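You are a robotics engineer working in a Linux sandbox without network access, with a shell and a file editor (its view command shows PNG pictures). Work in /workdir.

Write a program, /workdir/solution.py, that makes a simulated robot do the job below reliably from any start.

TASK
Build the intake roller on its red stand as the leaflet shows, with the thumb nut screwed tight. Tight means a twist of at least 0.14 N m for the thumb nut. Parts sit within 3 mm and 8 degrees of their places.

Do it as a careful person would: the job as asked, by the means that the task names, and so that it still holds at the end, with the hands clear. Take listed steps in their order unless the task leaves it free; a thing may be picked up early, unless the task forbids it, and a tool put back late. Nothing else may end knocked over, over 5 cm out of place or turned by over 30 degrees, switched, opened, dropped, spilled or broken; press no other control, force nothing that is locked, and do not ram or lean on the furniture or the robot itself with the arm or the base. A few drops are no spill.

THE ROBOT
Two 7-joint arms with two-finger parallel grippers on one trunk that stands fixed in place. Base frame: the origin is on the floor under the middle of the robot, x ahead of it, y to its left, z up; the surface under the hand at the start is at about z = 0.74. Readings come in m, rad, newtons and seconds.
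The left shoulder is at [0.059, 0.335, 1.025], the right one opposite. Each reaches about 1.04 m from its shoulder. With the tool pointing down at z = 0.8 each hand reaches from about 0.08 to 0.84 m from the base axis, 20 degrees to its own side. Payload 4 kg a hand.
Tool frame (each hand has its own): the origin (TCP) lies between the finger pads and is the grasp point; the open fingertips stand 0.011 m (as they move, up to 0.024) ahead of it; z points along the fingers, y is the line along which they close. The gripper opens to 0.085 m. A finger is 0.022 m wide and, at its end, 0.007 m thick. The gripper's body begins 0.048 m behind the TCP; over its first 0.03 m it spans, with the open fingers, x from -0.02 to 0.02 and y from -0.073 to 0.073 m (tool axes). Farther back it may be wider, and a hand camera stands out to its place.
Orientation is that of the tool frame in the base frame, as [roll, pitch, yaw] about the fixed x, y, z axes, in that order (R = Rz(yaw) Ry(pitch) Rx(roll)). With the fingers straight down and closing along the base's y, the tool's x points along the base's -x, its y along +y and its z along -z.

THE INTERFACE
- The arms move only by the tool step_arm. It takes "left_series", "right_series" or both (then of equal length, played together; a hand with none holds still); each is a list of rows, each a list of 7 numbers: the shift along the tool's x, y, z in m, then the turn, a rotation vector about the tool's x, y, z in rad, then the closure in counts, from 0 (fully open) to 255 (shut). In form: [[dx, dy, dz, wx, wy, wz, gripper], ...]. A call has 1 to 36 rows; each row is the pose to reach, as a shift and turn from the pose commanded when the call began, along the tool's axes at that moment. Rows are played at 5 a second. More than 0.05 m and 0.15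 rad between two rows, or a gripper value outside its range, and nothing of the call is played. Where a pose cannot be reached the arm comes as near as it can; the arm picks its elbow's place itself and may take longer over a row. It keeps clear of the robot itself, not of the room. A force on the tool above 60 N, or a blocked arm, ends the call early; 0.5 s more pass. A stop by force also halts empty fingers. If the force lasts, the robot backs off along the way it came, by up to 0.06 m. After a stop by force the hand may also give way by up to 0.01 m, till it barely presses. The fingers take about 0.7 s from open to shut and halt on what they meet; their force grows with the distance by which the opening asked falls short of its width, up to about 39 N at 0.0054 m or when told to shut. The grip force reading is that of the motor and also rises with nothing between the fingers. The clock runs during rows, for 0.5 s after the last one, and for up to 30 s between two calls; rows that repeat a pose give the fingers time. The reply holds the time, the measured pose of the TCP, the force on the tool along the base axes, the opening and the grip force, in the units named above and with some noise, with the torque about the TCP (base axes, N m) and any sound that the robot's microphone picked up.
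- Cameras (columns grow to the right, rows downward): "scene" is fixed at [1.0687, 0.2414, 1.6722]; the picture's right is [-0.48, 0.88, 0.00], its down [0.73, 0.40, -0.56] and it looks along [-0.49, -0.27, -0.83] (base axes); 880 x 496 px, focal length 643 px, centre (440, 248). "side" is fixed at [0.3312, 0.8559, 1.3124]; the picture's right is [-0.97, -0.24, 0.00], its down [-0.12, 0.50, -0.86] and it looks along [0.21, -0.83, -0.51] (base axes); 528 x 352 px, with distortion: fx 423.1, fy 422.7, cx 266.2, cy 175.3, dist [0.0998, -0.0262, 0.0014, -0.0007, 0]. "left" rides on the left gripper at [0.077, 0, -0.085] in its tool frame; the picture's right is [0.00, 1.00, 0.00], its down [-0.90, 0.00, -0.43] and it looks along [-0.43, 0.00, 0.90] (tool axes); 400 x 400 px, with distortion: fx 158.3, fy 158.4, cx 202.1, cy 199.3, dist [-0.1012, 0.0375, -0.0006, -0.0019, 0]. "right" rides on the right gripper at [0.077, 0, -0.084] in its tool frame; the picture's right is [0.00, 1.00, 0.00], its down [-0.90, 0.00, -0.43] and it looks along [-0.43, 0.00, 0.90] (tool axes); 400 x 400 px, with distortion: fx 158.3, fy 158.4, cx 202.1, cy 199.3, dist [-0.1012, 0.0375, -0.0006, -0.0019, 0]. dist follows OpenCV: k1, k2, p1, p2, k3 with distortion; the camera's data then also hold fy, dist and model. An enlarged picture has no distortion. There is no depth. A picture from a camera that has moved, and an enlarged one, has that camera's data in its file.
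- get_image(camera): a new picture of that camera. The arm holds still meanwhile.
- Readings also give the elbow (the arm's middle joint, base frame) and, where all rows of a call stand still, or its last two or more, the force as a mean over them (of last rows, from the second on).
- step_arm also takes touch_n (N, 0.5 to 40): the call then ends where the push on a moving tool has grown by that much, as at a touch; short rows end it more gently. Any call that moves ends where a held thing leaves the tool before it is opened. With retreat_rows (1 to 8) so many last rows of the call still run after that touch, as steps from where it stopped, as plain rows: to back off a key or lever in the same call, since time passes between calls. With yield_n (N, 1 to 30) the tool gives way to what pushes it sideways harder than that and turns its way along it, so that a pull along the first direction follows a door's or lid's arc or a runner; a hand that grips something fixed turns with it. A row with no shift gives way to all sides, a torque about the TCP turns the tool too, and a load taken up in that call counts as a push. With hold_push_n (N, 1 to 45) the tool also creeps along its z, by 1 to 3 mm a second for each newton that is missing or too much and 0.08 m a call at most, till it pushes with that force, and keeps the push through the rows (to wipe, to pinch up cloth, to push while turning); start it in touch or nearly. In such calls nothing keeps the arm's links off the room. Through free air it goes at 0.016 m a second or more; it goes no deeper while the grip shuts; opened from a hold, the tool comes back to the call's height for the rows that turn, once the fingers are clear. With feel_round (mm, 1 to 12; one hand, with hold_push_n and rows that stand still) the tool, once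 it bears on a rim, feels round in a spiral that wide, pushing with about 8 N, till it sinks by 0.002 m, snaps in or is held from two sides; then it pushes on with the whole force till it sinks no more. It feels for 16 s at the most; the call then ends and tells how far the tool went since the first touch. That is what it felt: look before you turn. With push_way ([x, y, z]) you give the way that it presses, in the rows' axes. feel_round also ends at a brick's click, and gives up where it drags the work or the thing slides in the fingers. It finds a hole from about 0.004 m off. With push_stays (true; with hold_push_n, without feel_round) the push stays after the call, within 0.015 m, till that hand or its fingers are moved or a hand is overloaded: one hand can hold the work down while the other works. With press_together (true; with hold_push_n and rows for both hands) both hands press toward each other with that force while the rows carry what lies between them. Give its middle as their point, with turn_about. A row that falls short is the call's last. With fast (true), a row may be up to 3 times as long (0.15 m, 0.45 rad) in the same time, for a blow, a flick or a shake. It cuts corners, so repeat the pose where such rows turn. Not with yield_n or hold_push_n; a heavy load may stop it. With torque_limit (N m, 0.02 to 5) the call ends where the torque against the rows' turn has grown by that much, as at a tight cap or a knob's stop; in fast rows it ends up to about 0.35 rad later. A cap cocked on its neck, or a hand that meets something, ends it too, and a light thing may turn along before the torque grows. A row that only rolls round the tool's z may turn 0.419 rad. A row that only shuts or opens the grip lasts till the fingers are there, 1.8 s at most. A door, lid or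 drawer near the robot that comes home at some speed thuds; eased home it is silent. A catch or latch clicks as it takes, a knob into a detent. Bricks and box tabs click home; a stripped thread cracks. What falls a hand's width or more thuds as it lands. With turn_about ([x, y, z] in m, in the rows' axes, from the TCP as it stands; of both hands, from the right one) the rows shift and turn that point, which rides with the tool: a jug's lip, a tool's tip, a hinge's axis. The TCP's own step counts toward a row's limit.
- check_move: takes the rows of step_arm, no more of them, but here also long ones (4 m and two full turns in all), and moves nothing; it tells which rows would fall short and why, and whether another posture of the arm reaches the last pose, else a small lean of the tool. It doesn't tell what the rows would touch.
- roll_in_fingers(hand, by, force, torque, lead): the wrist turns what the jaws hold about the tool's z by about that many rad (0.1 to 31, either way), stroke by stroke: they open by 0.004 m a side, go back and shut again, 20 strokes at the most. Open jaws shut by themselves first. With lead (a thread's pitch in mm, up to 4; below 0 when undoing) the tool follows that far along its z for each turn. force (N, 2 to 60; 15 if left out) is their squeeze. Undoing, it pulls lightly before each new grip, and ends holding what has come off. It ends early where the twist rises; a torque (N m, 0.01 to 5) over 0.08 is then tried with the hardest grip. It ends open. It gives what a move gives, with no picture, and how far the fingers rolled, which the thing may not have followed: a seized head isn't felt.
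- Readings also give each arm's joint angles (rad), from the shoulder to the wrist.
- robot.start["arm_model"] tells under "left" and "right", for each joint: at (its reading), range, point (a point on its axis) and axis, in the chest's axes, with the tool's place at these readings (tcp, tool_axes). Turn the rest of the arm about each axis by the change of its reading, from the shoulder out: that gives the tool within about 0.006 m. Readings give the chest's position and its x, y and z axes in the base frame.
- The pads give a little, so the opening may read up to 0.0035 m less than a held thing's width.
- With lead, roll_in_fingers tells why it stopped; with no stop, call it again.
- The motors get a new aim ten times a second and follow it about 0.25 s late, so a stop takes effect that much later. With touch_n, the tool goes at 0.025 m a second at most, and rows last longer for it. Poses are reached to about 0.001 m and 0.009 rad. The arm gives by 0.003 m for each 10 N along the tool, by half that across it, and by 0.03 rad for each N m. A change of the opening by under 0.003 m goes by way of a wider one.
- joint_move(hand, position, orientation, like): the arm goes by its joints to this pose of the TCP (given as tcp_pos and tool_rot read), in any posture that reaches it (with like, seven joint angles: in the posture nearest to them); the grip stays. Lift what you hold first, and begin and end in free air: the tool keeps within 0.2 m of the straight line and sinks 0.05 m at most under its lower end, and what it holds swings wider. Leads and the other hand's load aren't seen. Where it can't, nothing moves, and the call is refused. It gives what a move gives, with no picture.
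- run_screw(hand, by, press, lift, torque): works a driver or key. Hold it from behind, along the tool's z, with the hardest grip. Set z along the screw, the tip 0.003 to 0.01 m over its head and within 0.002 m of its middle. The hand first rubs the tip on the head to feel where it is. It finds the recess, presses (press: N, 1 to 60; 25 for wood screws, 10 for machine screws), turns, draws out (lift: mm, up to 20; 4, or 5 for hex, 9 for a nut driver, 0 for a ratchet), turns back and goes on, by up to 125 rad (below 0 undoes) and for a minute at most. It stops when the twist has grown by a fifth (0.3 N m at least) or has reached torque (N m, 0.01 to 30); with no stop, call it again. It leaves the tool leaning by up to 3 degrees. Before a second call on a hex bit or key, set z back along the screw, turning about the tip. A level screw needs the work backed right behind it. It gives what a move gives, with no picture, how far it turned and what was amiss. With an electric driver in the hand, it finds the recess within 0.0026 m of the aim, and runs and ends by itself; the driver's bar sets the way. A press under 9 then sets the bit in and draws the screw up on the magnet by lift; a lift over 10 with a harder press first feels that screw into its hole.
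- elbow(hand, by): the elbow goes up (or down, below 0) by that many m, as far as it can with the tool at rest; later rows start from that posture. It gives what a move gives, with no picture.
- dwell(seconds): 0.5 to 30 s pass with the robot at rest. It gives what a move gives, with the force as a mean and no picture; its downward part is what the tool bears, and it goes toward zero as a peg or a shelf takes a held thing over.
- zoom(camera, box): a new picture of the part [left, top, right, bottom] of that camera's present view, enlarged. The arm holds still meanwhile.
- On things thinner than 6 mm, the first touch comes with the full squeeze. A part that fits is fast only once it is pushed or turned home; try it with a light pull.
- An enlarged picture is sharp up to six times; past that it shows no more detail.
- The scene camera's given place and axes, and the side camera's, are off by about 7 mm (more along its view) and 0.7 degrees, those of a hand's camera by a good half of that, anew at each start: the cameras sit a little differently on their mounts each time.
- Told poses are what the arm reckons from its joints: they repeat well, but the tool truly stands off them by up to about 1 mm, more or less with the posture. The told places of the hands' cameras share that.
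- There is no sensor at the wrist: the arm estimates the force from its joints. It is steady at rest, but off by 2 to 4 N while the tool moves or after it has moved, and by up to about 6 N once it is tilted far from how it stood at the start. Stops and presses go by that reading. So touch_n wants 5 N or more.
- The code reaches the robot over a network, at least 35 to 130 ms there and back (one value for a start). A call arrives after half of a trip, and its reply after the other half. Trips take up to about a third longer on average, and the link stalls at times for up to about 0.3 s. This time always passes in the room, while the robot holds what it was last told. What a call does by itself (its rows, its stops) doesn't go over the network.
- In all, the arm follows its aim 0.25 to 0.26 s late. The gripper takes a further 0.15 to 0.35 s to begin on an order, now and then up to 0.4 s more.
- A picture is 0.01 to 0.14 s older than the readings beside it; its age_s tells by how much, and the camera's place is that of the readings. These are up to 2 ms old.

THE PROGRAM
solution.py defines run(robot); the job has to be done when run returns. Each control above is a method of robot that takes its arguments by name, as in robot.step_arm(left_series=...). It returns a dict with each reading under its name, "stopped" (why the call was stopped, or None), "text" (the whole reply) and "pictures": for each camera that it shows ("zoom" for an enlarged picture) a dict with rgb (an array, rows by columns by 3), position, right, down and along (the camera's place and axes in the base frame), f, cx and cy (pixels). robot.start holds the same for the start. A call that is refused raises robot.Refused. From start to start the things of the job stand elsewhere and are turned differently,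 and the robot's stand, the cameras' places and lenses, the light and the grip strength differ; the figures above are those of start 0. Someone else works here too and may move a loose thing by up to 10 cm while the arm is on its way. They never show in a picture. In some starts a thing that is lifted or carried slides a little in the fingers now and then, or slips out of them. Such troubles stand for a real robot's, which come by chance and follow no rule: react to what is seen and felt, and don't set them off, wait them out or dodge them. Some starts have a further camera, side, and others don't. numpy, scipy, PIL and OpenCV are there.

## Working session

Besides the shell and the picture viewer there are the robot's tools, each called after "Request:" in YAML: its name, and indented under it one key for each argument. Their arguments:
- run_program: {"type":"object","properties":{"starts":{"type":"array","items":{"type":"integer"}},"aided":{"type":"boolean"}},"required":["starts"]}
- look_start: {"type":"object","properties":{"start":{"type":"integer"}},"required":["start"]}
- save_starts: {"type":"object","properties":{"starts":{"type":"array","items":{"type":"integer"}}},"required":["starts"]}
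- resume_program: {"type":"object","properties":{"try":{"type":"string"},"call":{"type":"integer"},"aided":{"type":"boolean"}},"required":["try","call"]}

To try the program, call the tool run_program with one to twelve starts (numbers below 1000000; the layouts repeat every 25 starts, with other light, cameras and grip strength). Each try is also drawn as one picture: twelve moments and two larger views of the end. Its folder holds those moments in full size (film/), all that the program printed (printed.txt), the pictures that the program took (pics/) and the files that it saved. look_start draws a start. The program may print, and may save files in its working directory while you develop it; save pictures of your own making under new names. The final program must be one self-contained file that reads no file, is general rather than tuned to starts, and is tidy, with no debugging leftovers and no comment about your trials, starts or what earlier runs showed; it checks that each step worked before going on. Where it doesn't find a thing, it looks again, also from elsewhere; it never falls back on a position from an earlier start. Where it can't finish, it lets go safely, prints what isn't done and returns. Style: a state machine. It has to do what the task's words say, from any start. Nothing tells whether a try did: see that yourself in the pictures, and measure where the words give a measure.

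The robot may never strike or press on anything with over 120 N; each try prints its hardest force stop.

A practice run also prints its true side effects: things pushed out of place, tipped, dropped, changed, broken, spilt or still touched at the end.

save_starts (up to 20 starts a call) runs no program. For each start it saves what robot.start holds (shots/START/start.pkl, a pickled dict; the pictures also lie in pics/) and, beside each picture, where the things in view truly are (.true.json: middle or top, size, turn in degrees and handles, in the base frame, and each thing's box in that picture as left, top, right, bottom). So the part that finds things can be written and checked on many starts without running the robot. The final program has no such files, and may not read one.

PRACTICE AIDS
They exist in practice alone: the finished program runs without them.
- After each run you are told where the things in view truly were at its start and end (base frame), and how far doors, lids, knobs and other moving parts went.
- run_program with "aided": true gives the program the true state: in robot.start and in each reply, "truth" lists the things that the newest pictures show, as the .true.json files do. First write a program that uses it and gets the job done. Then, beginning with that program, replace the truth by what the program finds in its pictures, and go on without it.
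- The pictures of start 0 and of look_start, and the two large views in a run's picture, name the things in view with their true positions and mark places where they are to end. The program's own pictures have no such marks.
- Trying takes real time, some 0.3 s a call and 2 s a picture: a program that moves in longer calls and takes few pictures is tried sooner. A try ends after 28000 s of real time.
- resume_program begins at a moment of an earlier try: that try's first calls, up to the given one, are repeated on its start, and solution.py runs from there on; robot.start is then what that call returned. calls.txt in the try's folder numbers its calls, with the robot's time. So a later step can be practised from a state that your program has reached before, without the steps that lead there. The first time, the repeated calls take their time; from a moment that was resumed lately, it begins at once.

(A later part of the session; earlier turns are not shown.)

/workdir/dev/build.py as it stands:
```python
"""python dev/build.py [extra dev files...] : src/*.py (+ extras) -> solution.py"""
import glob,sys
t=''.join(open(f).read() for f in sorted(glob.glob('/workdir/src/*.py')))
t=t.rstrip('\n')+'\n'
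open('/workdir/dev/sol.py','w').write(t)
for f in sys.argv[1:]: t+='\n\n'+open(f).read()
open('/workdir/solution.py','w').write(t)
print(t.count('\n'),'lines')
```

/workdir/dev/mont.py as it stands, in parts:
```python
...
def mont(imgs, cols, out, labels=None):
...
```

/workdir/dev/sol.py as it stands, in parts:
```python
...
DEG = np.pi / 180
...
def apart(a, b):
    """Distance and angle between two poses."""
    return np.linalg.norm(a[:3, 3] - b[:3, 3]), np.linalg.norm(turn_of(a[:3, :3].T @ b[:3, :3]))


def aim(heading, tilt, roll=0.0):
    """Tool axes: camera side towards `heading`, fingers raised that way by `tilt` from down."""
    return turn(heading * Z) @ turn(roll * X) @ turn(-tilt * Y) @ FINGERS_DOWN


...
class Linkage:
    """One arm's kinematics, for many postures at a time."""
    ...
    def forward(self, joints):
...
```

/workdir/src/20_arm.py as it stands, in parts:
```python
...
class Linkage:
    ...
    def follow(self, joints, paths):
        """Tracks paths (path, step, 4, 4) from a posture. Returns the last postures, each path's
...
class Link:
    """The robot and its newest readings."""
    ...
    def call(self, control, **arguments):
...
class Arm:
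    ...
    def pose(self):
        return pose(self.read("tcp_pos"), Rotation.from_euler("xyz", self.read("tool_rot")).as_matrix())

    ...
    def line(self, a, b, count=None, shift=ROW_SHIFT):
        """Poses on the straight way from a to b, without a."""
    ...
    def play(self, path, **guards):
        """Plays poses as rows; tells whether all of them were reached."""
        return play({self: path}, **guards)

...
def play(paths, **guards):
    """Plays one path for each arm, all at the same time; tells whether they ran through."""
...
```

```bash
cd /workdir && ls runs && for r in runs/01[3-9]*; do echo $r; ls -la --time-style=full-iso $r | head -12; done
```

```text
003_start2
004_start2
005_start1
006_start1
007_start1
008_start1
009_start1
010_start1
011_start1
012_start1
013_start12
013_start14
013_start15
013_start16
013_start2
013_start8
runs/013_start12
total 15992
drwxr-xr-x  4 agent agent     4096 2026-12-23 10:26:59.249483006 +0000 .
drwxr-xr-x 18 agent agent     4096 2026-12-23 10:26:06.713480494 +0000 ..
-rw-r--r--  1 agent agent     1000 1970-01-01 00:00:00.000000000 +0000 calls.txt
-rw-r--r--  1 agent agent 14908075 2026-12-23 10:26:49.493482540 +0000 data.pkl
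drwxr-xr-x  2 agent agent     4096 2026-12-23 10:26:59.237483005 +0000 film
-rw-r--r--  1 agent agent  1411790 1970-01-01 00:00:00.000000000 +0000 film.png
-rw-r--r--  1 agent agent     3004 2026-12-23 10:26:46.421674674 +0000 log.txt
drwxr-xr-x  2 agent agent     4096 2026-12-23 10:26:47.148454997 +0000 pics
-rw-r--r--  1 agent agent        0 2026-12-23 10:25:09.247473824 +0000 printed.txt
-rw-r--r--  1 agent agent    26713 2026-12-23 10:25:08.736150002 +0000 solution.py
runs/013_start14
total 16056
drwxr-xr-x  4 agent agent     4096 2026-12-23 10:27:02.837483177 +0000 .
drwxr-xr-x 18 agent agent     4096 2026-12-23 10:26:06.713480494 +0000 ..
-rw-r--r--  1 agent agent     1000 1970-01-01 00:00:00.000000000 +0000 calls.txt
-rw-r--r--  1 agent agent 14908349 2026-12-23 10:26:54.069482758 +0000 data.pkl
drwxr-xr-x  2 agent agent     4096 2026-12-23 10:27:02.829483177 +0000 film
-rw-r--r--  1 agent agent  1475536 1970-01-01 00:00:00.000000000 +0000 film.png
-rw-r--r--  1 agent agent     3002 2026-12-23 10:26:51.009746141 +0000 log.txt
drwxr-xr-x  2 agent agent     4096 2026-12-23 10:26:51.887603129 +0000 pics
-rw-r--r--  1 agent agent        0 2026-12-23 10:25:08.237110838 +0000 printed.txt
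-rw-r--r--  1 agent agent    26713 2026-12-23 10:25:07.711017604 +0000 solution.py
runs/013_start15
total 16028
drwxr-xr-x  4 agent agent     4096 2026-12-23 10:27:03.645483216 +0000 .
drwxr-xr-x 18 agent agent     4096 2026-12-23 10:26:06.713480494 +0000 ..
-rw-r--r--  1 agent agent     1000 1970-01-01 00:00:00.000000000 +0000 calls.txt
-rw-r--r--  1 agent agent 14908205 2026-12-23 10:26:53.705482741 +0000 data.pkl
drwxr-xr-x  2 agent agent     4096 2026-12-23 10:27:03.633483215 +0000 film
-rw-r--r--  1 agent agent  1448123 1970-01-01 00:00:00.000000000 +0000 film.png
-rw-r--r--  1 agent agent     3019 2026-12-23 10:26:50.146784085 +0000 log.txt
drwxr-xr-x  2 agent agent     4096 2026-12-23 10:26:51.506914282 +0000 pics
-rw-r--r--  1 agent agent        0 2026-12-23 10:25:07.330245797 +0000 printed.txt
-rw-r--r--  1 agent agent    26713 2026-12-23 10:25:06.747046628 +0000 solution.py
runs/013_start16
total 14976
drwxr-xr-x  4 agent agent     4096 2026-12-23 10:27:50.849485473 +0000 .
drwxr-xr-x 18 agent agent     4096 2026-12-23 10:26:06.713480494 +0000 ..
-rw-r--r--  1 agent agent      933 1970-01-01 00:00:00.000000000 +0000 calls.txt
-rw-r--r--  1 agent agent 13945895 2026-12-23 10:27:41.253485014 +0000 data.pkl
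drwxr-xr-x  2 agent agent     4096 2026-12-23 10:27:50.841485472 +0000 film
-rw-r--r--  1 agent agent  1331451 1970-01-01 00:00:00.000000000 +0000 film.png
-rw-r--r--  1 agent agent     2850 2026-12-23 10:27:38.807095515 +0000 log.txt
drwxr-xr-x  2 agent agent     4096 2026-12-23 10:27:40.060394652 +0000 pics
-rw-r--r--  1 agent agent        0 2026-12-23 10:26:07.212310408 +0000 printed.txt
-rw-r--r--  1 agent agent    26713 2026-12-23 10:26:06.719839494 +0000 solution.py
runs/013_start2
total 14656
drwxr-xr-x  4 agent agent     4096 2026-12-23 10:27:42.177485058 +0000 .
drwxr-xr-x 18 agent agent     4096 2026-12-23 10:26:06.713480494 +0000 ..
-rw-r--r--  1 agent agent      898 1970-01-01 00:00:00.000000000 +0000 calls.txt
-rw-r--r--  1 agent agent 13465613 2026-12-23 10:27:31.381484542 +0000 data.pkl
drwxr-xr-x  2 agent agent     4096 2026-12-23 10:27:42.169485058 +0000 film
-rw-r--r--  1 agent agent  1483061 1970-01-01 00:00:00.000000000 +0000 film.png
-rw-r--r--  1 agent agent     2737 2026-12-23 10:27:27.010471846 +0000 log.txt
drwxr-xr-x  2 agent agent     4096 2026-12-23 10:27:28.179447138 +0000 pics
-rw-r--r--  1 agent agent        0 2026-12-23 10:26:01.999631711 +0000 printed.txt
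-rw-r--r--  1 agent agent    26713 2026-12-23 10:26:01.467091337 +0000 solution.py
runs/013_start8
total 16084
drwxr-xr-x  4 agent agent     4096 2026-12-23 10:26:59.185483003 +0000 .
drwxr-xr-x 18 agent agent     4096 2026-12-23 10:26:06.713480494 +0000 ..
-rw-r--r--  1 agent agent     1019 1970-01-01 00:00:00.000000000 +0000 calls.txt
-rw-r--r--  1 agent agent 14908002 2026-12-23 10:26:50.485482587 +0000 data.pkl
drwxr-xr-x  2 agent agent     4096 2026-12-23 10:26:59.177483002 +0000 film
-rw-r--r--  1 agent agent  1503947 1970-01-01 00:00:00.000000000 +0000 film.png
-rw-r--r--  1 agent agent     3013 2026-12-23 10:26:47.073828856 +0000 log.txt
drwxr-xr-x  2 agent agent     4096 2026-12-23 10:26:47.881328100 +0000 pics
-rw-r--r--  1 agent agent        0 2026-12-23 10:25:09.449112664 +0000 printed.txt
-rw-r--r--  1 agent agent    26713 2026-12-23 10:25:08.931082432 +0000 solution.py
```

```bash
cd /workdir && cat runs/013_start2/log.txt | cut -c1-170 | tail -24; cat > dev/dat.py <<'E'
import pickle,sys,numpy as np
sys.path.insert(0,'/workdir/dev')
from mont import mont
def load(run):
    return pickle.load(open(f'/workdir/runs/{run}/data.pkl','rb'))
E
cat dev/mont.py; python - <<'E'
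import sys; sys.path.insert(0,'/workdir/dev')
from dat import *
d,T=load('013_start2')
print([x['tag'] for x in d]); print(T[1]); print(d[0]['pic'].keys(), d[0]['pic']['rgb'].shape)
s=[x for x in d if x['tag']=='survey']
mont([x['pic']['rgb'] for x in s],4,'/workdir/dev/m1.png')
E
```

```text
survey True [(np.float64(0.0013068938606107655), np.float64(0.002323801570223932)), (np.float64(0.0008661138184829059), np.float64(0.0006678210292078851))]
survey True [(np.float64(0.0005634204045552896), np.float64(0.004873443395546061)), (np.float64(0.00035863058325837056), np.float64(0.003605815631265073))]
hub left True cost 1.48 head -100 14 [0.0005 0.0054] [-0.384  1.246 -0.799  1.253 -0.215  0.981  1.873] t 19.5 21
hub left True cost 2.34 head -25 11 [0.0007 0.0081] [-0.271  1.257 -1.115  2.238 -0.496 -1.176  1.157] t 22.4 25
hub left True cost 1.25 head 55 12 [0.0003 0.0016] [ 0.168  1.248 -1.3    1.196 -1.702 -1.672  0.885] t 25.5 28
hub left True cost 0.76 head 15 7 [0.0006 0.0016] [ 0.     1.302 -1.511  1.009 -1.831 -1.662  1.868] t 27.5 31
shaft left True cost 0.68 head -30 7 [0.0006 0.0053] [-0.36   1.222 -1.717  1.52  -1.637 -1.391  2.45 ] t 29.6 33
part left NO VIEW
part left True cost 1.06 head -30 6 [0.0005 0.0056] [-0.85   1.714 -1.587  1.852 -0.906 -0.817  2.463] t 34.6 41
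part left True cost 0.72 head -45 7 [0.0007 0.0026] [-0.904  1.306 -0.983  1.433  0.019  0.389  1.403] t 39.6 46
part left True cost 0.80 head 15 10 [0.0008 0.0057] [ 0.258  0.969  0.483  1.147 -0.428  0.775 -0.04 ] t 42.3 48
part left True cost 1.20 head -75 13 [0.0007 0.0093] [-1.025  1.346 -0.958  1.154  0.026  1.159  1.833] t 45.5 51
part left True cost 0.77 head -75 3 [0.0004 0.0037] [-1.025  1.424 -0.929  0.845  0.047  1.421  1.899] t 46.8 54
hub right True cost 1.57 head 100 14 [0.0005 0.0062] [ 0.112  1.119 -0.208  1.206 -0.918  1.037  2.117] t 53.3 59
hub right True cost 2.14 head 25 11 [0.0006 0.0044] [ 1.21   0.951  0.653  2.012 -3.058  0.576  2.456] t 57.3 62
hub right NO VIEW
hub right NO VIEW
part right NO VIEW
part right True cost 1.27 head 75 10 [0.0009 0.0045] [ 0.29   1.031  0.534  1.609 -1.649  1.3    2.456] t 64.3 71
part right True cost 1.63 head 150 11 [0.0005 0.0038] [ 0.45   1.274  0.365  0.881 -0.934  1.831  2.569] t 67.1 74
part right True cost 1.01 head 90 9 [0.0008 0.0073] [-0.133  1.309  0.424  0.763 -1.267  1.649  2.18 ] t 69.6 77
part right True cost 0.78 head 90 3 [0.0011 0.0036] [-0.244  1.241  0.473  0.962 -1.201  1.716  2.405] t 71.5 79
part right True cost 0.74 head 30 10 [0.0005 0.0025] [ 0.511  0.859  0.922  1.66  -1.187  0.937  1.419] t 74.2 82
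part right True cost 1.27 head 105 12 [0.0006 0.0043] [-0.391  1.204  0.368  1.063 -0.853  1.796  2.712] t 77.2 85
import sys, cv2, numpy as np
def mont(imgs, cols, out, labels=None):
    h=max(i.shape[0] for i in imgs); w=max(i.shape[1] for i in imgs)
    rows=(len(imgs)+cols-1)//cols
    M=np.zeros((rows*h,cols*w,3),np.uint8)
    for k,i in enumerate(imgs):
        r,c=divmod(k,cols)
        M[r*h:r*h+i.shape[0],c*w:c*w+i.shape[1]]=i
        if labels: cv2.putText(M,str(labels[k]),(c*w+4,r*h+16),0,0.5,(0,255,255),1)
    cv2.imwrite(out,M)
['survey', 'survey', 'survey', 'survey', 'survey', 'survey', 'survey', 'survey', 'hub', 'hub', 'hub', 'hub', 'shaft', 'shaft_end', 'shaft_end', 'part', 'part', 'part', 'part', 'part', 'hub', 'hub', 'part', 'part', 'part', 'part', 'part', 'part']
{'name': 'ball bearing', 'centre': [0.787, 0.335, 0.751], 'size': [0.029, 0.028, 0.009], 'yaw': -25.0, 'tilt': 28, 'foot_top_z': [0.738, 0.763]}
dict_keys(['position', 'right', 'down', 'along', 'f', 'cx', 'cy', 'age_s', 'rgb']) (400, 400, 3)
```

View /workdir/dev/m1.png

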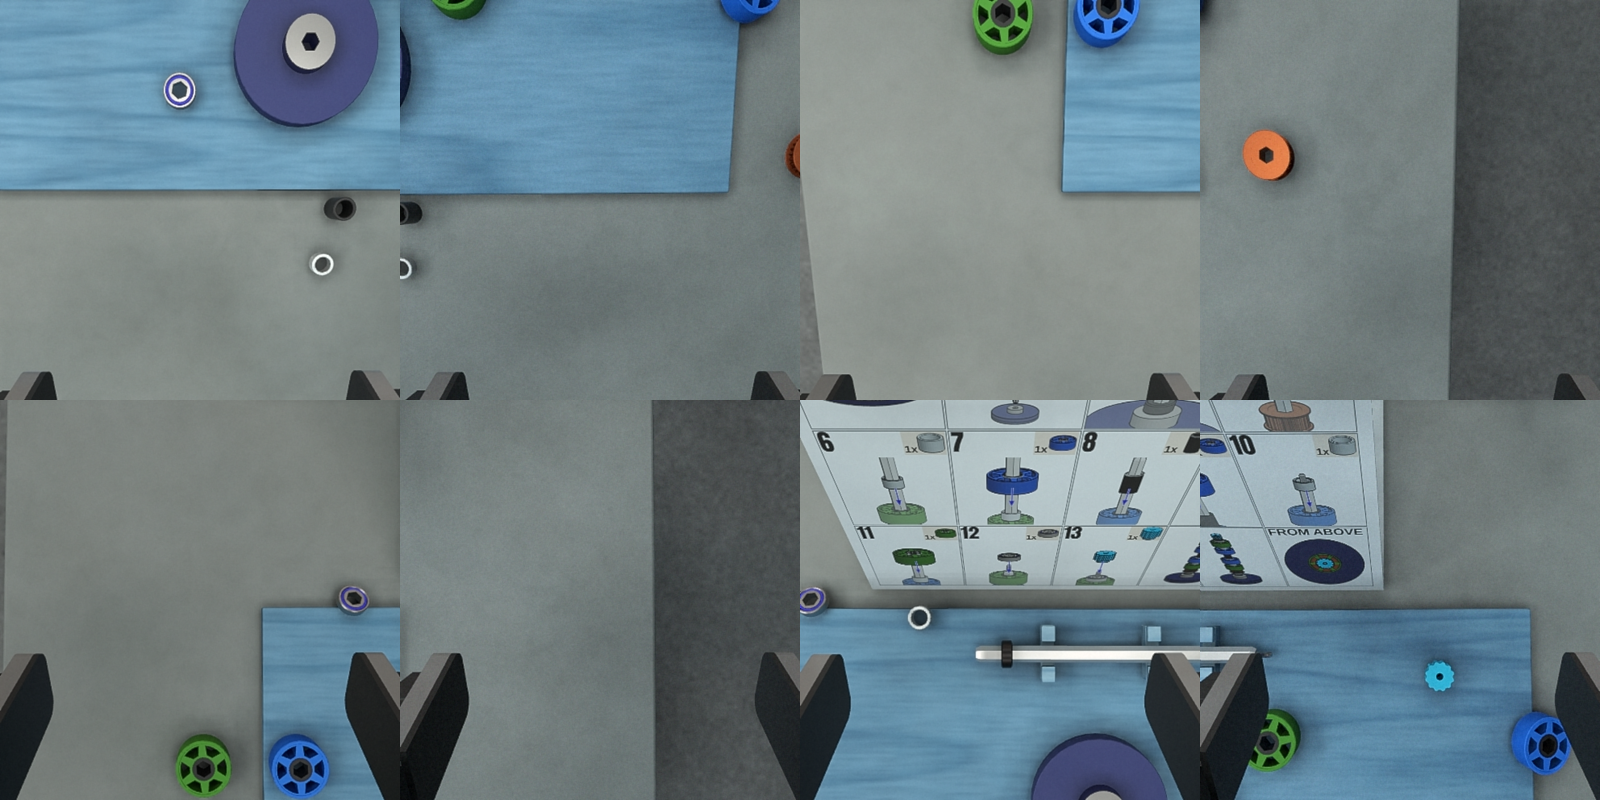

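```bash
cd /workdir && sed -i 's/cv2.imwrite(out,M)/cv2.imwrite(out,M[...,::-1] if rgb else M)/; s/labels=None):/labels=None, rgb=False):/' dev/mont.py && cat > dev/ident.py <<'E'
import pickle
def run(robot):
    link=Link(robot); L,R=Arm(link,'left'),Arm(link,'right')
    rng=np.random.default_rng(1); rec=[]; log=open('log.txt','w')
    for k in range(9):
        paths={}
        for a in (L,R):
            while True:
                T=pose((rng.uniform(0.42,0.62),a.sign*rng.uniform(0.22,0.45),rng.uniform(0.9,1.1)),aim(a.sign*rng.uniform(-110,30)*DEG,rng.choice([0,25,54,54])*DEG))
                p=a.line(a.goal,T,12)
                if len(a.line(a.goal,T))<=12 and a.linkage.follow(a.joints,p[None])[1][0]>0.1: break
            paths[a]=p
        for i in range(0,12,2 if k<6 else 12):
            n=2 if k<6 else 12
            q={a:a.joints for a in (L,R)}
            ok=play({a:paths[a][i:i+n] for a in (L,R)})
            for a in (L,R): rec.append((a.side,q[a],paths[a][i:i+n],a.joints,ok))
    for k in range(3):
        q={a:a.joints for a in (L,R)}
        play({a:np.array([a.goal]*10) for a in (L,R)})
        print('still',[np.round(a.joints-q[a],3) for a in (L,R)],file=log)
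    for a in (L,R):
        for T,like in ((a.home,a.home_joints),(a.home,a.home_joints+[0,0,0.5,0,-0.4,0,0]),(a.home,a.home_joints),(a.home,a.home_joints*[1,1,1,1,1,-1,1]+[0,0,0,0,-2.8,0,-2.8]),(a.home,a.home_joints)):
            t=link.readings['clock']; q=a.joints
            try:
                r=link.call('joint_move',hand=a.side,position=[float(v) for v in T[:3,3]],orientation=[float(v) for v in Rotation.from_matrix(T[:3,:3]).as_euler('xyz')],like=[float(v) for v in like])
                print(a.side,'dt %.1f'%(link.readings['clock']-t),'from',q,'like',np.round(like,2),'got',a.joints,np.round(apart(T,a.pose),4),[l for l in r['text'].split('\n') if not l.startswith(('left_','right_','chest','clock'))],file=log)
            except Trouble as e: print(e,file=log)
            a.goal=T
    pickle.dump((rec,robot.start['arm_model'],{k:v for k,v in robot.start.items() if k!='pictures'}),open('data.pkl','wb'))
E
python dev/build.py dev/ident.py
```

```text
576 lines
```

Request:
run_program:
  starts: [2]

```text
start 2: the program ran to its end; ended at 115 s after 52 calls; force stops 0; side effects: none; picture: runs/014_start2/film.png
truly, at the start (base frame, m): roller shaft middle [0.74, 0.07, 0.767], turned 0.0 degrees; ball bearing middle [0.787, 0.335, 0.751], turned -25.0 degrees; toothed pulley middle [0.524, -0.355, 0.749], turned -4.0 degrees; roller wheel middle [0.634, 0.476, 0.75], turned 4.0 degrees; short spacer middle [0.419, 0.039, 0.746], turned -80.0 degrees; roller wheel middle [0.658, -0.285, 0.758], turned -129.0 degrees; long spacer middle [0.473, 0.028, 0.755], turned -140.0 degrees; roller wheel middle [0.637, 0.39, 0.759], turned 2.0 degrees; short spacer middle [0.772, 0.232, 0.755], turned -11.0 degrees; roller wheel middle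 [0.662, -0.037, 0.759], turned 160.0 degrees; ball bearing middle [0.574, 0.177, 0.753], turned -11.0 degrees; thumb nut middle [0.72, -0.191, 0.759], turned -16.0 degrees; roller stand middle [0.605, 0.07, 0.764], turned -90.0 degrees; roller board middle [0.635, 0.07, 0.753], turned -90.0 degrees
truly, at the end (base frame, m): roller shaft middle [0.74, 0.07, 0.767], turned 0.0 degrees; ball bearing middle [0.787, 0.335, 0.751], turned -25.0 degrees; toothed pulley middle [0.524, -0.355, 0.749], turned -4.0 degrees; roller wheel middle [0.634, 0.476, 0.75], turned 4.0 degrees; short spacer middle [0.419, 0.039, 0.746], turned -80.0 degrees; roller wheel middle [0.658, -0.285, 0.758], turned -129.0 degrees; long spacer middle [0.473, 0.028, 0.755], turned -140.0 degrees; roller wheel middle [0.637, 0.39, 0.759], turned 2.0 degrees; short spacer middle [0.772, 0.232, 0.755], turned -11.0 degrees; roller wheel middle [0.662, -0.037, 0.759], turned 160.0 degrees; ball bearing middle [0.574, 0.177, 0.753], turned -11.0 degrees; thumb nut middle [0.72, -0.191, 0.759], turned -16.0 degrees
```

```bash
cd /workdir && cat runs/014_start2/log.txt | cut -c1-420
```

```text
still [array([0., 0., 0., 0., 0., 0., 0.]), array([ 0.   ,  0.   ,  0.002, -0.005,  0.004,  0.005, -0.005])]
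still [array([0., 0., 0., 0., 0., 0., 0.]), array([0., 0., 0., 0., 0., 0., 0.])]
still [array([0., 0., 0., 0., 0., 0., 0.]), array([0., 0., 0., 0., 0., 0., 0.])]
left dt 3.4 from [-0.077  0.283 -0.276  1.464  0.145  0.97  -0.164] like [-1.09  0.08 -0.82  2.   -0.1   0.67  0.35] got [-1.121  0.08  -0.843  1.998 -0.108  0.672  0.363] [0.0002 0.0051] []
left dt 1.5 from [-1.121  0.08  -0.843  1.998 -0.108  0.672  0.363] like [-1.09  0.08 -0.32  2.   -0.5   0.67  0.35] got [-0.846  0.059 -0.555  1.997 -0.148  0.686  0.396] [0.0001 0.0061] []
left dt 1.6 from [-0.846  0.059 -0.555  1.997 -0.148  0.686  0.396] like [-1.09  0.08 -0.82  2.   -0.1   0.67  0.35] got [-1.091  0.08  -0.817  1.993 -0.098  0.681  0.351] [0.0005 0.0038] []
left dt 13.0 from [-1.091  0.08  -0.817  1.993 -0.098  0.681  0.351] like [-1.09  0.08 -0.82  2.   -2.9  -0.67 -2.45] got [-1.405  0.147 -1.201  1.993 -3.077 -0.667 -2.946] [0.0005 0.0023] []
left dt 10.4 from [-1.405  0.147 -1.201  1.993 -3.077 -0.667 -2.946] like [-1.09  0.08 -0.82  2.   -0.1   0.67  0.35] got [-1.145  0.086 -0.881  1.995 -0.08   0.67   0.33 ] [0.0004 0.0035] []
right dt 6.5 from [-0.829  0.466 -0.171  2.    -1.019  1.096  2.351] like [-1.08  0.08 -0.81  2.   -0.1   0.67  0.35] got [-1.087  0.079 -0.813  1.993 -0.103  0.679  0.354] [0.0004 0.0036] []
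right dt 1.6 from [-1.087  0.079 -0.813  1.993 -0.103  0.679  0.354] like [-1.08  0.08 -0.31  2.   -0.5   0.67  0.35] got [-0.859  0.059 -0.564  1.998 -0.154  0.682  0.401] [0.0002 0.0036] []
right dt 1.5 from [-0.859  0.059 -0.564  1.998 -0.154  0.682  0.401] like [-1.08  0.08 -0.81  2.   -0.1   0.67  0.35] got [-1.094  0.08  -0.82   1.993 -0.103  0.679  0.354] [0.0004 0.0036] []
right dt 10.9 from [-1.094  0.08  -0.82   1.993 -0.103  0.679  0.354] like [-1.08  0.08 -0.81  2.   -2.9  -0.67 -2.45] got [-1.419  0.154 -1.22   1.993 -3.063 -0.668 -2.962] [0.0002 0.0043] []
right dt 11.0 from [-1.419  0.154 -1.22   1.993 -3.063 -0.668 -2.962] like [-1.08  0.08 -0.81  2.   -0.1   0.67  0.35] got [-1.14   0.082 -0.864  1.997 -0.101  0.672  0.354] [0.0004 0.0049] []
```

```bash
cd /tmp/w && cat > ns2.py <<'E'
import sys,pickle,numpy as np
sys.path.insert(0,'/workdir/dev')
import sol as M
np.set_printoptions(precision=3,suppress=True,linewidth=200)
rec,model,start=pickle.load(open('/workdir/runs/014_start2/data.pkl','rb'))
chest=M.pose(start['chest position'],np.array(start['chest axes']).T)
Ls={k:M.Linkage(model[k],chest) for k in ('left','right')}
print([model[k]['at'] for k in Ls])
M.POSTURE_PULL=np.zeros(7)
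out=[]
for side,q0,path,q1,ok in rec:
    L=Ls[side]
    qp,sl,_=L.follow(q0,path[None])
    place,axes,points,hinges=L.forward(q1[None])
    J=np.concatenate([np.cross(hinges,place[:,None]-points),hinges],2)[0].T
    n=np.linalg.svd(J)[2][-1]; n*=np.sign(n[2])
    d=(q1-qp[0])@n
    out.append((side,len(path),q1,n,d,q1-q0))
for s in ('left','right'):
  for o in out:
    if o[0]==s: print(o[0][0],o[1],o[2].round(2),'n',o[3].round(2),'d %.3f'%o[4],'|dq| %.2f'%np.linalg.norm(o[5]))
E
python ns2.py
```

```text
[[-0.67422, 0.61348, -1.33186, 1.42838, 0.59411, 1.55055, 2.52287], [0.60092, 0.27332, -0.16319, 1.51198, 0.04485, 1.35961, 2.37382]]
l 2 [-0.66  0.61 -1.25  1.42  0.53  1.57  2.35] n [ 0.17 -0.34  0.67  0.01 -0.43 -0.23  0.41] d 0.003 |dq| 0.21
l 2 [-0.68  0.62 -1.2   1.43  0.45  1.56  2.19] n [ 0.2  -0.33  0.68  0.01 -0.42 -0.19  0.42] d 0.004 |dq| 0.19
l 2 [-0.73  0.62 -1.15  1.46  0.37  1.52  2.04] n [ 0.22 -0.32  0.68  0.01 -0.42 -0.16  0.43] d 0.005 |dq| 0.19
l 2 [-0.82  0.61 -1.12  1.52  0.27  1.45  1.93] n [ 0.24 -0.32  0.67  0.01 -0.42 -0.12  0.45] d 0.005 |dq| 0.20
l 2 [-0.92  0.59 -1.09  1.6   0.17  1.36  1.83] n [ 0.26 -0.31  0.66  0.01 -0.43 -0.07  0.46] d 0.004 |dq| 0.22
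l 2 [-1.04  0.57 -1.07  1.7   0.07  1.25  1.75] n [ 0.28 -0.31  0.64  0.01 -0.44 -0.02  0.47] d 0.004 |dq| 0.23
l 2 [-1.09  0.58 -1.04  1.66 -0.03  1.21  1.65] n [ 0.28 -0.29  0.64  0.01 -0.46  0.02  0.46] d 0.003 |dq| 0.16
l 2 [-1.17  0.57 -1.04  1.66 -0.13  1.12  1.55] n [ 0.27 -0.28  0.62  0.01 -0.49  0.06  0.46] d -0.025 |dq| 0.19
l 2 [-1.23  0.55 -1.03  1.7  -0.25  0.99  1.46] n [ 0.28 -0.27  0.6   0.01 -0.51  0.11  0.46] d 0.004 |dq| 0.21
l 2 [-1.29  0.5  -1.05  1.78 -0.38  0.8   1.4 ] n [ 0.27 -0.25  0.56  0.01 -0.55  0.15  0.48] d -0.000 |dq| 0.26
l 2 [-1.32  0.45 -1.08  1.86 -0.52  0.57  1.32] n [ 0.25 -0.23  0.49  0.01 -0.6   0.17  0.52] d 0.001 |dq| 0.29
l 2 [-1.32  0.4  -1.12  1.94 -0.66  0.29  1.26] n [ 0.17 -0.16  0.33  0.   -0.67  0.14  0.6 ] d -0.006 |dq| 0.34
l 2 [-1.26  0.37 -1.06  1.92 -0.59  0.43  1.23] n [ 0.26 -0.19  0.46  0.01 -0.61  0.16  0.54] d -0.006 |dq| 0.18
l 2 [-1.17  0.33 -1.    1.89 -0.5   0.56  1.18] n [ 0.34 -0.19  0.55  0.01 -0.54  0.14  0.48] d -0.001 |dq| 0.20
l 2 [-1.08  0.32 -0.95  1.85 -0.4   0.67  1.12] n [ 0.38 -0.19  0.6   0.01 -0.5   0.12  0.44] d -0.001 |dq| 0.19
l 2 [-0.98  0.31 -0.92  1.82 -0.31  0.75  1.08] n [ 0.41 -0.19  0.64  0.01 -0.46  0.09  0.41] d 0.003 |dq| 0.17
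l 2 [-0.86  0.31 -0.9   1.79 -0.21  0.83  1.02] n [ 0.43 -0.19  0.66  0.01 -0.44  0.07  0.39] d 0.002 |dq| 0.19
l 2 [-0.74  0.32 -0.88  1.77 -0.12  0.89  0.97] n [ 0.43 -0.19  0.67  0.01 -0.42  0.04  0.39] d 0.005 |dq| 0.17
l 2 [-0.83  0.4  -0.94  1.75 -0.17  0.88  1.14] n [ 0.36 -0.22  0.63  0.01 -0.48  0.06  0.43] d -0.003 |dq| 0.22
l 2 [-0.89  0.5  -0.98  1.72 -0.19  0.89  1.27] n [ 0.3  -0.24  0.6   0.01 -0.52  0.07  0.46] d -0.001 |dq| 0.18
l 2 [-0.94  0.61 -1.02  1.68 -0.2   0.91  1.4 ] n [ 0.25 -0.26  0.57  0.01 -0.55  0.08  0.48] d 0.001 |dq| 0.19
l 2 [-0.96  0.72 -1.04  1.61 -0.19  0.96  1.49] n [ 0.22 -0.27  0.56  0.01 -0.57  0.08  0.48] d 0.000 |dq| 0.17
l 2 [-0.96  0.83 -1.05  1.51 -0.18  1.05  1.57] n [ 0.19 -0.28  0.57  0.01 -0.58  0.08  0.47] d 0.000 |dq| 0.19
l 2 [-0.94  0.94 -1.06  1.4  -0.17  1.15  1.64] n [ 0.17 -0.28  0.58  0.01 -0.58  0.08  0.45] d -0.000 |dq| 0.20
l 2 [-1.01  0.82 -1.05  1.56 -0.2   0.99  1.57] n [ 0.2  -0.28  0.55  0.01 -0.58  0.09  0.48] d 0.003 |dq| 0.28
l 2 [-1.07  0.69 -1.03  1.7  -0.23  0.85  1.48] n [ 0.22 -0.26  0.53  0.01 -0.58  0.1   0.5 ] d -0.001 |dq| 0.25
l 2 [-1.09  0.56 -0.99  1.79 -0.26  0.77  1.37] n [ 0.26 -0.24  0.53  0.01 -0.57  0.1   0.51] d 0.002 |dq| 0.21
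l 2 [-1.08  0.44 -0.93  1.86 -0.27  0.7   1.24] n [ 0.33 -0.21  0.56  0.01 -0.53  0.09  0.49] d 0.001 |dq| 0.22
l 2 [-1.01  0.33 -0.83  1.91 -0.25  0.68  1.06] n [ 0.42 -0.17  0.62  0.01 -0.47  0.07  0.43] d 0.000 |dq| 0.25
l 2 [-0.9   0.26 -0.72  1.92 -0.17  0.7   0.83] n [ 0.5  -0.14  0.67  0.01 -0.39  0.04  0.37] d -0.001 |dq| 0.30
l 2 [-1.05  0.27 -0.84  2.01 -0.31  0.62  1.08] n [ 0.45 -0.16  0.63  0.01 -0.44  0.08  0.42] d -0.000 |dq| 0.37
l 2 [-1.19  0.33 -0.98  2.07 -0.42  0.58  1.31] n [ 0.36 -0.2   0.56  0.01 -0.51  0.13  0.49] d -0.007 |dq| 0.33
l 2 [-1.3   0.42 -1.11  2.13 -0.48  0.52  1.5 ] n [ 0.24 -0.23  0.45  0.01 -0.58  0.16  0.57] d -0.009 |dq| 0.29
l 2 [-1.35  0.54 -1.18  2.16 -0.48  0.5   1.62] n [ 0.17 -0.24  0.38  0.   -0.61  0.16  0.61] d -0.004 |dq| 0.19
l 2 [-1.36  0.67 -1.21  2.18 -0.45  0.5   1.72] n [ 0.13 -0.24  0.33  0.   -0.63  0.15  0.63] d -0.004 |dq| 0.17
l 2 [-1.34  0.8  -1.22  2.18 -0.41  0.51  1.8 ] n [ 0.11 -0.25  0.31  0.   -0.63  0.15  0.64] d -0.005 |dq| 0.16
l 12 [-0.65  0.26 -0.65  1.59  0.04  0.92  0.27] n [ 0.51 -0.12  0.72  0.02 -0.34 -0.01  0.28] d 0.002 |dq| 2.04
l 12 [-0.87  0.91 -1.13  1.38 -0.16  1.13  1.52] n [ 0.15 -0.29  0.58  0.01 -0.59  0.07  0.45] d -0.024 |dq| 1.55
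l 12 [-0.08  0.28 -0.28  1.46  0.14  0.97 -0.16] n [ 0.53 -0.06  0.74  0.02 -0.33 -0.03  0.25] d 0.222 |dq| 2.17
r 2 [ 0.48  0.31 -0.1   1.47 -0.02  1.4   2.36] n [ 0.55 -0.04  0.77  0.02 -0.23  0.01  0.23] d -0.011 |dq| 0.17
r 2 [ 0.35  0.38 -0.04  1.41 -0.1   1.46  2.34] n [ 0.52 -0.03  0.77  0.02 -0.27  0.03  0.26] d -0.010 |dq| 0.19
r 2 [ 0.22  0.45  0.02  1.33 -0.17  1.51  2.31] n [ 0.48 -0.02  0.77  0.02 -0.3   0.05  0.28] d -0.012 |dq| 0.20
r 2 [ 0.09  0.53  0.06  1.23 -0.26  1.56  2.27] n [ 0.44 -0.01  0.77  0.02 -0.34  0.08  0.29] d -0.013 |dq| 0.21
r 2 [-0.01  0.62  0.12  1.12 -0.36  1.62  2.22] n [ 0.39  0.01  0.77  0.02 -0.39  0.11  0.29] d 0.028 |dq| 0.23
r 2 [-0.13  0.71  0.14  1.   -0.47  1.66  2.12] n [ 0.35  0.01  0.77  0.02 -0.44  0.14  0.27] d -0.013 |dq| 0.24
r 2 [-0.06  0.64  0.18  1.13 -0.44  1.52  2.01] n [ 0.39  0.02  0.76  0.02 -0.41  0.13  0.28] d -0.004 |dq| 0.24
r 2 [ 0.01  0.6   0.22  1.22 -0.41  1.42  1.87] n [ 0.41  0.03  0.76  0.02 -0.4   0.13  0.29] d -0.006 |dq| 0.22
r 2 [ 0.1   0.56  0.26  1.28 -0.37  1.34  1.72] n [ 0.42  0.04  0.75  0.02 -0.4   0.11  0.3 ] d -0.005 |dq| 0.22
r 2 [ 0.21  0.55  0.34  1.32 -0.34  1.29  1.56] n [ 0.43  0.06  0.74  0.02 -0.4   0.1   0.31] d 0.038 |dq| 0.22
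r 2 [ 0.3   0.56  0.39  1.33 -0.28  1.27  1.38] n [ 0.42  0.07  0.74  0.02 -0.41  0.09  0.32] d -0.005 |dq| 0.22
r 2 [ 0.38  0.59  0.43  1.31 -0.24  1.29  1.2 ] n [ 0.4   0.08  0.73  0.02 -0.42  0.08  0.33] d -0.006 |dq| 0.21
r 2 [ 0.34  0.55  0.46  1.39 -0.31  1.23  1.08] n [ 0.42  0.09  0.73  0.02 -0.41  0.1   0.32] d -0.009 |dq| 0.18
r 2 [ 0.33  0.5   0.5   1.48 -0.37  1.14  0.94] n [ 0.44  0.09  0.73  0.02 -0.39  0.11  0.32] d -0.011 |dq| 0.21
r 2 [ 0.35  0.44  0.58  1.6  -0.43  1.02  0.83] n [ 0.46  0.11  0.71  0.02 -0.38  0.13  0.32] d 0.042 |dq| 0.23
r 2 [ 0.39  0.39  0.63  1.7  -0.45  0.9   0.66] n [ 0.47  0.11  0.7   0.02 -0.38  0.13  0.33] d -0.012 |dq| 0.24
r 2 [ 0.46  0.34  0.71  1.8  -0.43  0.75  0.46] n [ 0.48  0.11  0.68  0.02 -0.4   0.11  0.36] d -0.010 |dq| 0.30
r 2 [ 0.59  0.31  0.82  1.88 -0.36  0.62  0.2 ] n [ 0.45  0.12  0.64  0.01 -0.45  0.09  0.42] d -0.007 |dq| 0.35
r 2 [ 0.39  0.31  0.66  1.89 -0.48  0.61  0.54] n [ 0.49  0.09  0.66  0.02 -0.41  0.11  0.37] d -0.006 |dq| 0.44
r 2 [ 0.21  0.32  0.52  1.89 -0.6   0.65  0.88] n [ 0.51  0.07  0.68  0.02 -0.37  0.14  0.33] d -0.005 |dq| 0.43
r 2 [ 0.07  0.36  0.42  1.86 -0.68  0.72  1.17] n [ 0.51  0.06  0.7   0.02 -0.35  0.16  0.31] d -0.007 |dq| 0.35
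r 2 [-0.02  0.41  0.38  1.81 -0.73  0.81  1.43] n [ 0.5   0.06  0.71  0.02 -0.35  0.19  0.3 ] d 0.046 |dq| 0.31
r 2 [-0.11  0.47  0.32  1.74 -0.72  0.91  1.63] n [ 0.49  0.05  0.71  0.02 -0.36  0.21  0.29] d -0.008 |dq| 0.26
r 2 [-0.17  0.53  0.27  1.67 -0.7   1.    1.8 ] n [ 0.47  0.05  0.71  0.02 -0.37  0.21  0.3 ] d -0.007 |dq| 0.23
r 2 [-0.22  0.52  0.23  1.7  -0.76  1.01  1.86] n [ 0.48  0.04  0.72  0.02 -0.35  0.22  0.28] d -0.005 |dq| 0.12
r 2 [-0.27  0.5   0.19  1.74 -0.85  1.01  1.94] n [ 0.5   0.02  0.72  0.02 -0.32  0.24  0.25] d -0.003 |dq| 0.15
r 2 [-0.31  0.49  0.15  1.77 -0.93  1.03  2.02] n [ 0.51  0.02  0.73  0.02 -0.29  0.26  0.23] d -0.001 |dq| 0.13
r 2 [-0.35  0.48  0.12  1.8  -1.    1.05  2.08] n [ 0.52  0.01  0.74  0.02 -0.27  0.27  0.2 ] d -0.004 |dq| 0.12
r 2 [-0.39  0.48  0.09  1.84 -1.08  1.07  2.16] n [ 0.53 -0.    0.74  0.02 -0.24  0.29  0.17] d -0.001 |dq| 0.13
r 2 [-0.43  0.49  0.05  1.87 -1.16  1.11  2.24] n [ 0.53 -0.01  0.74  0.02 -0.22  0.31  0.15] d -0.002 |dq| 0.12
r 2 [-0.39  0.38  0.1   1.94 -1.14  0.99  2.09] n [ 0.57 -0.    0.75  0.02 -0.19  0.26  0.14] d -0.005 |dq| 0.24
r 2 [-0.34  0.28  0.14  1.97 -1.08  0.86  1.88] n [ 0.6   0.    0.75  0.02 -0.17  0.19  0.14] d -0.004 |dq| 0.29
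r 2 [-0.26  0.2   0.19  1.97 -0.93  0.76  1.57] n [ 0.62  0.    0.74  0.02 -0.17  0.14  0.15] d -0.004 |dq| 0.38
r 2 [-0.16  0.16  0.25  1.92 -0.7   0.71  1.19] n [ 0.63  0.    0.73  0.02 -0.18  0.09  0.16] d -0.002 |dq| 0.46
r 2 [-0.07  0.14  0.31  1.86 -0.45  0.74  0.8 ] n [ 0.63  0.01  0.73  0.02 -0.18  0.05  0.17] d -0.004 |dq| 0.48
r 2 [-0.    0.16  0.37  1.77 -0.26  0.83  0.48] n [ 0.62  0.02  0.74  0.02 -0.19  0.04  0.18] d -0.002 |dq| 0.41
r 12 [-0.93  0.58 -0.09  1.76 -0.78  1.4   2.41] n [ 0.5  -0.05  0.74  0.02 -0.25  0.26  0.26] d -0.428 |dq| 2.36
r 12 [-0.07  0.46  0.05  1.4  -0.02  1.29  1.29] n [ 0.48 -0.01  0.75  0.02 -0.35  0.01  0.29] d -0.008 |dq| 1.66
r 12 [-0.83  0.47 -0.17  2.   -1.02  1.09  2.36] n [ 0.54 -0.06  0.73  0.02 -0.21  0.28  0.19] d -0.002 |dq| 1.79
```

```bash
cd /workdir && python - <<'E'
import sys; sys.path.insert(0,'/workdir/dev')
from dat import *
import glob,cv2
ims=[]
for s in range(25):
    st=pickle.load(open(f'shots/{s}/start.pkl','rb'))
    ims.append(cv2.resize(st['pictures']['left']['rgb'],(260,260),interpolation=cv2.INTER_AREA))
mont(ims,7,'dev/m1.png',range(25),rgb=True)
E
```

```text
(no output)
```

View /workdir/dev/m1.png

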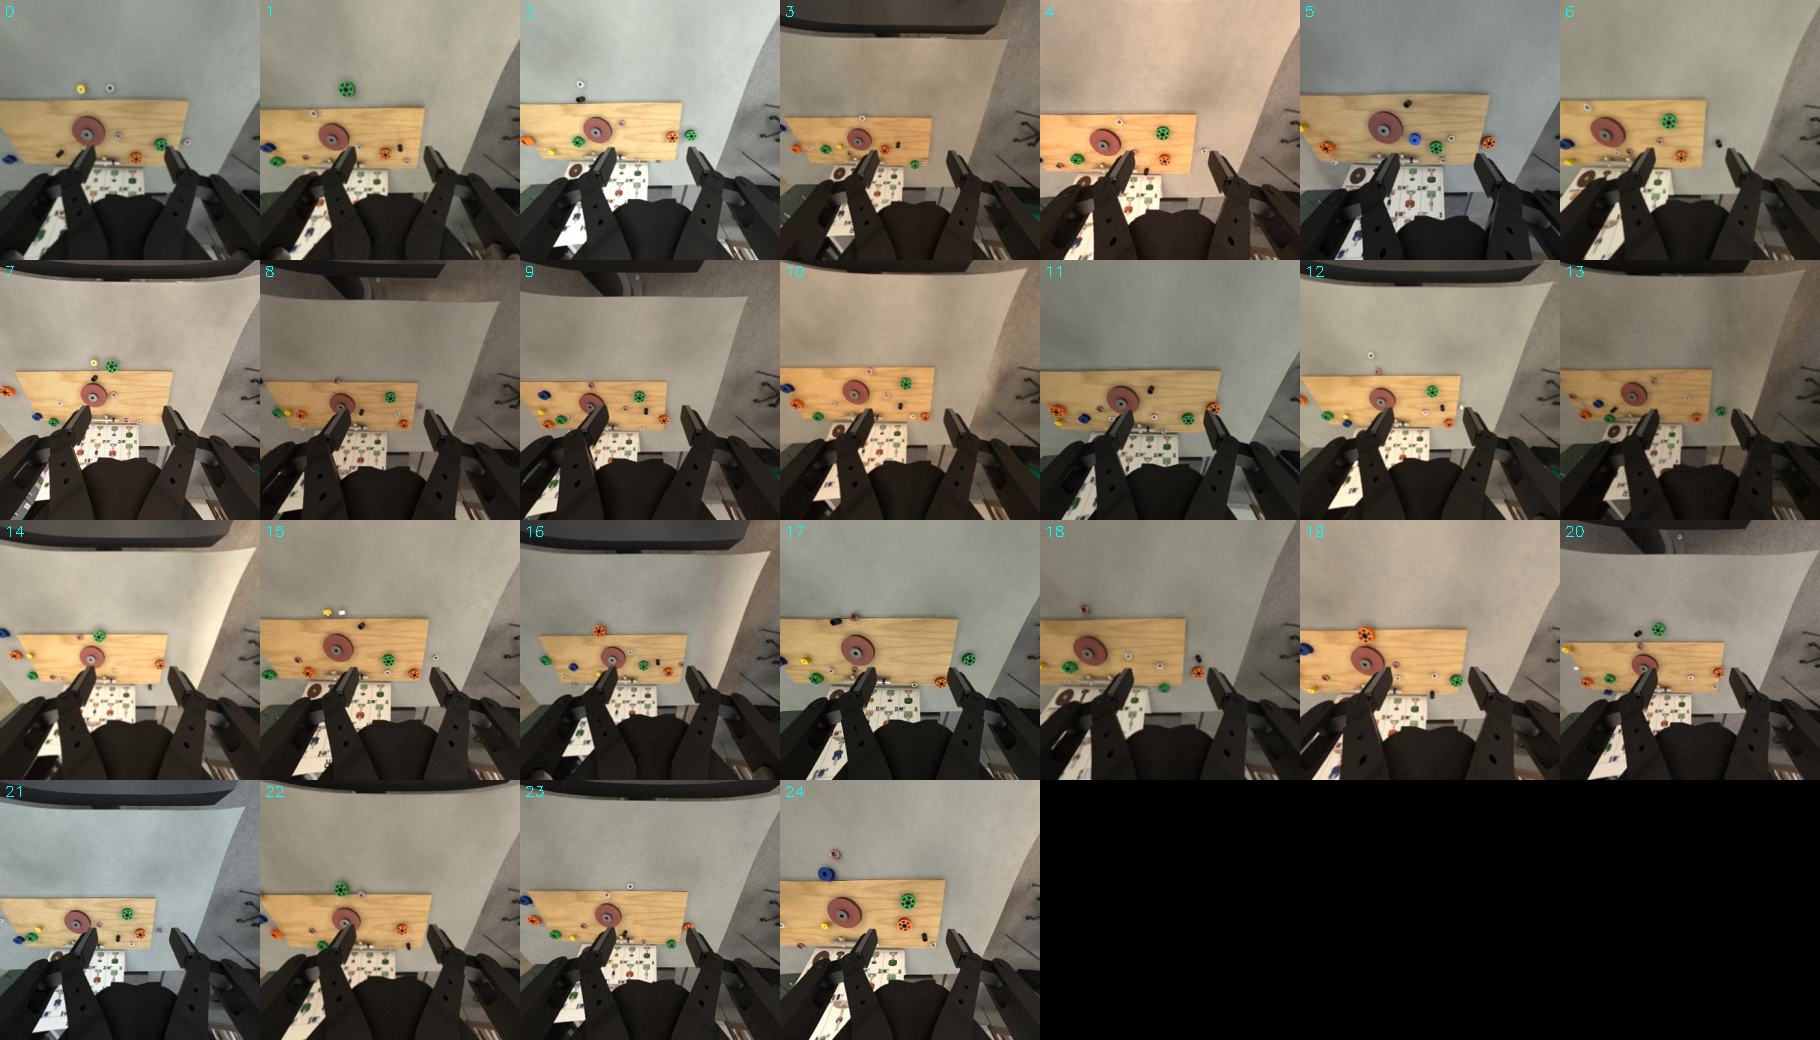

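```bash
cd /workdir && python - <<'E'
import sys; sys.path.insert(0,'/workdir/dev')
from dat import *
import glob,cv2
ims=[];lab=[]
for r in ('013_start2','013_start8','013_start15','013_start14'):
    d,T=load(r)
    for x in d:
        if x['tag']=='part':
            ims.append(cv2.resize(x['pic']['rgb'],(200,200),interpolation=cv2.INTER_AREA)); lab.append(r[9:]+' t%d'%x['info']['tilt'])
mont(ims,9,'dev/m1.png',lab,rgb=True)
E
```

```text
(no output)
```

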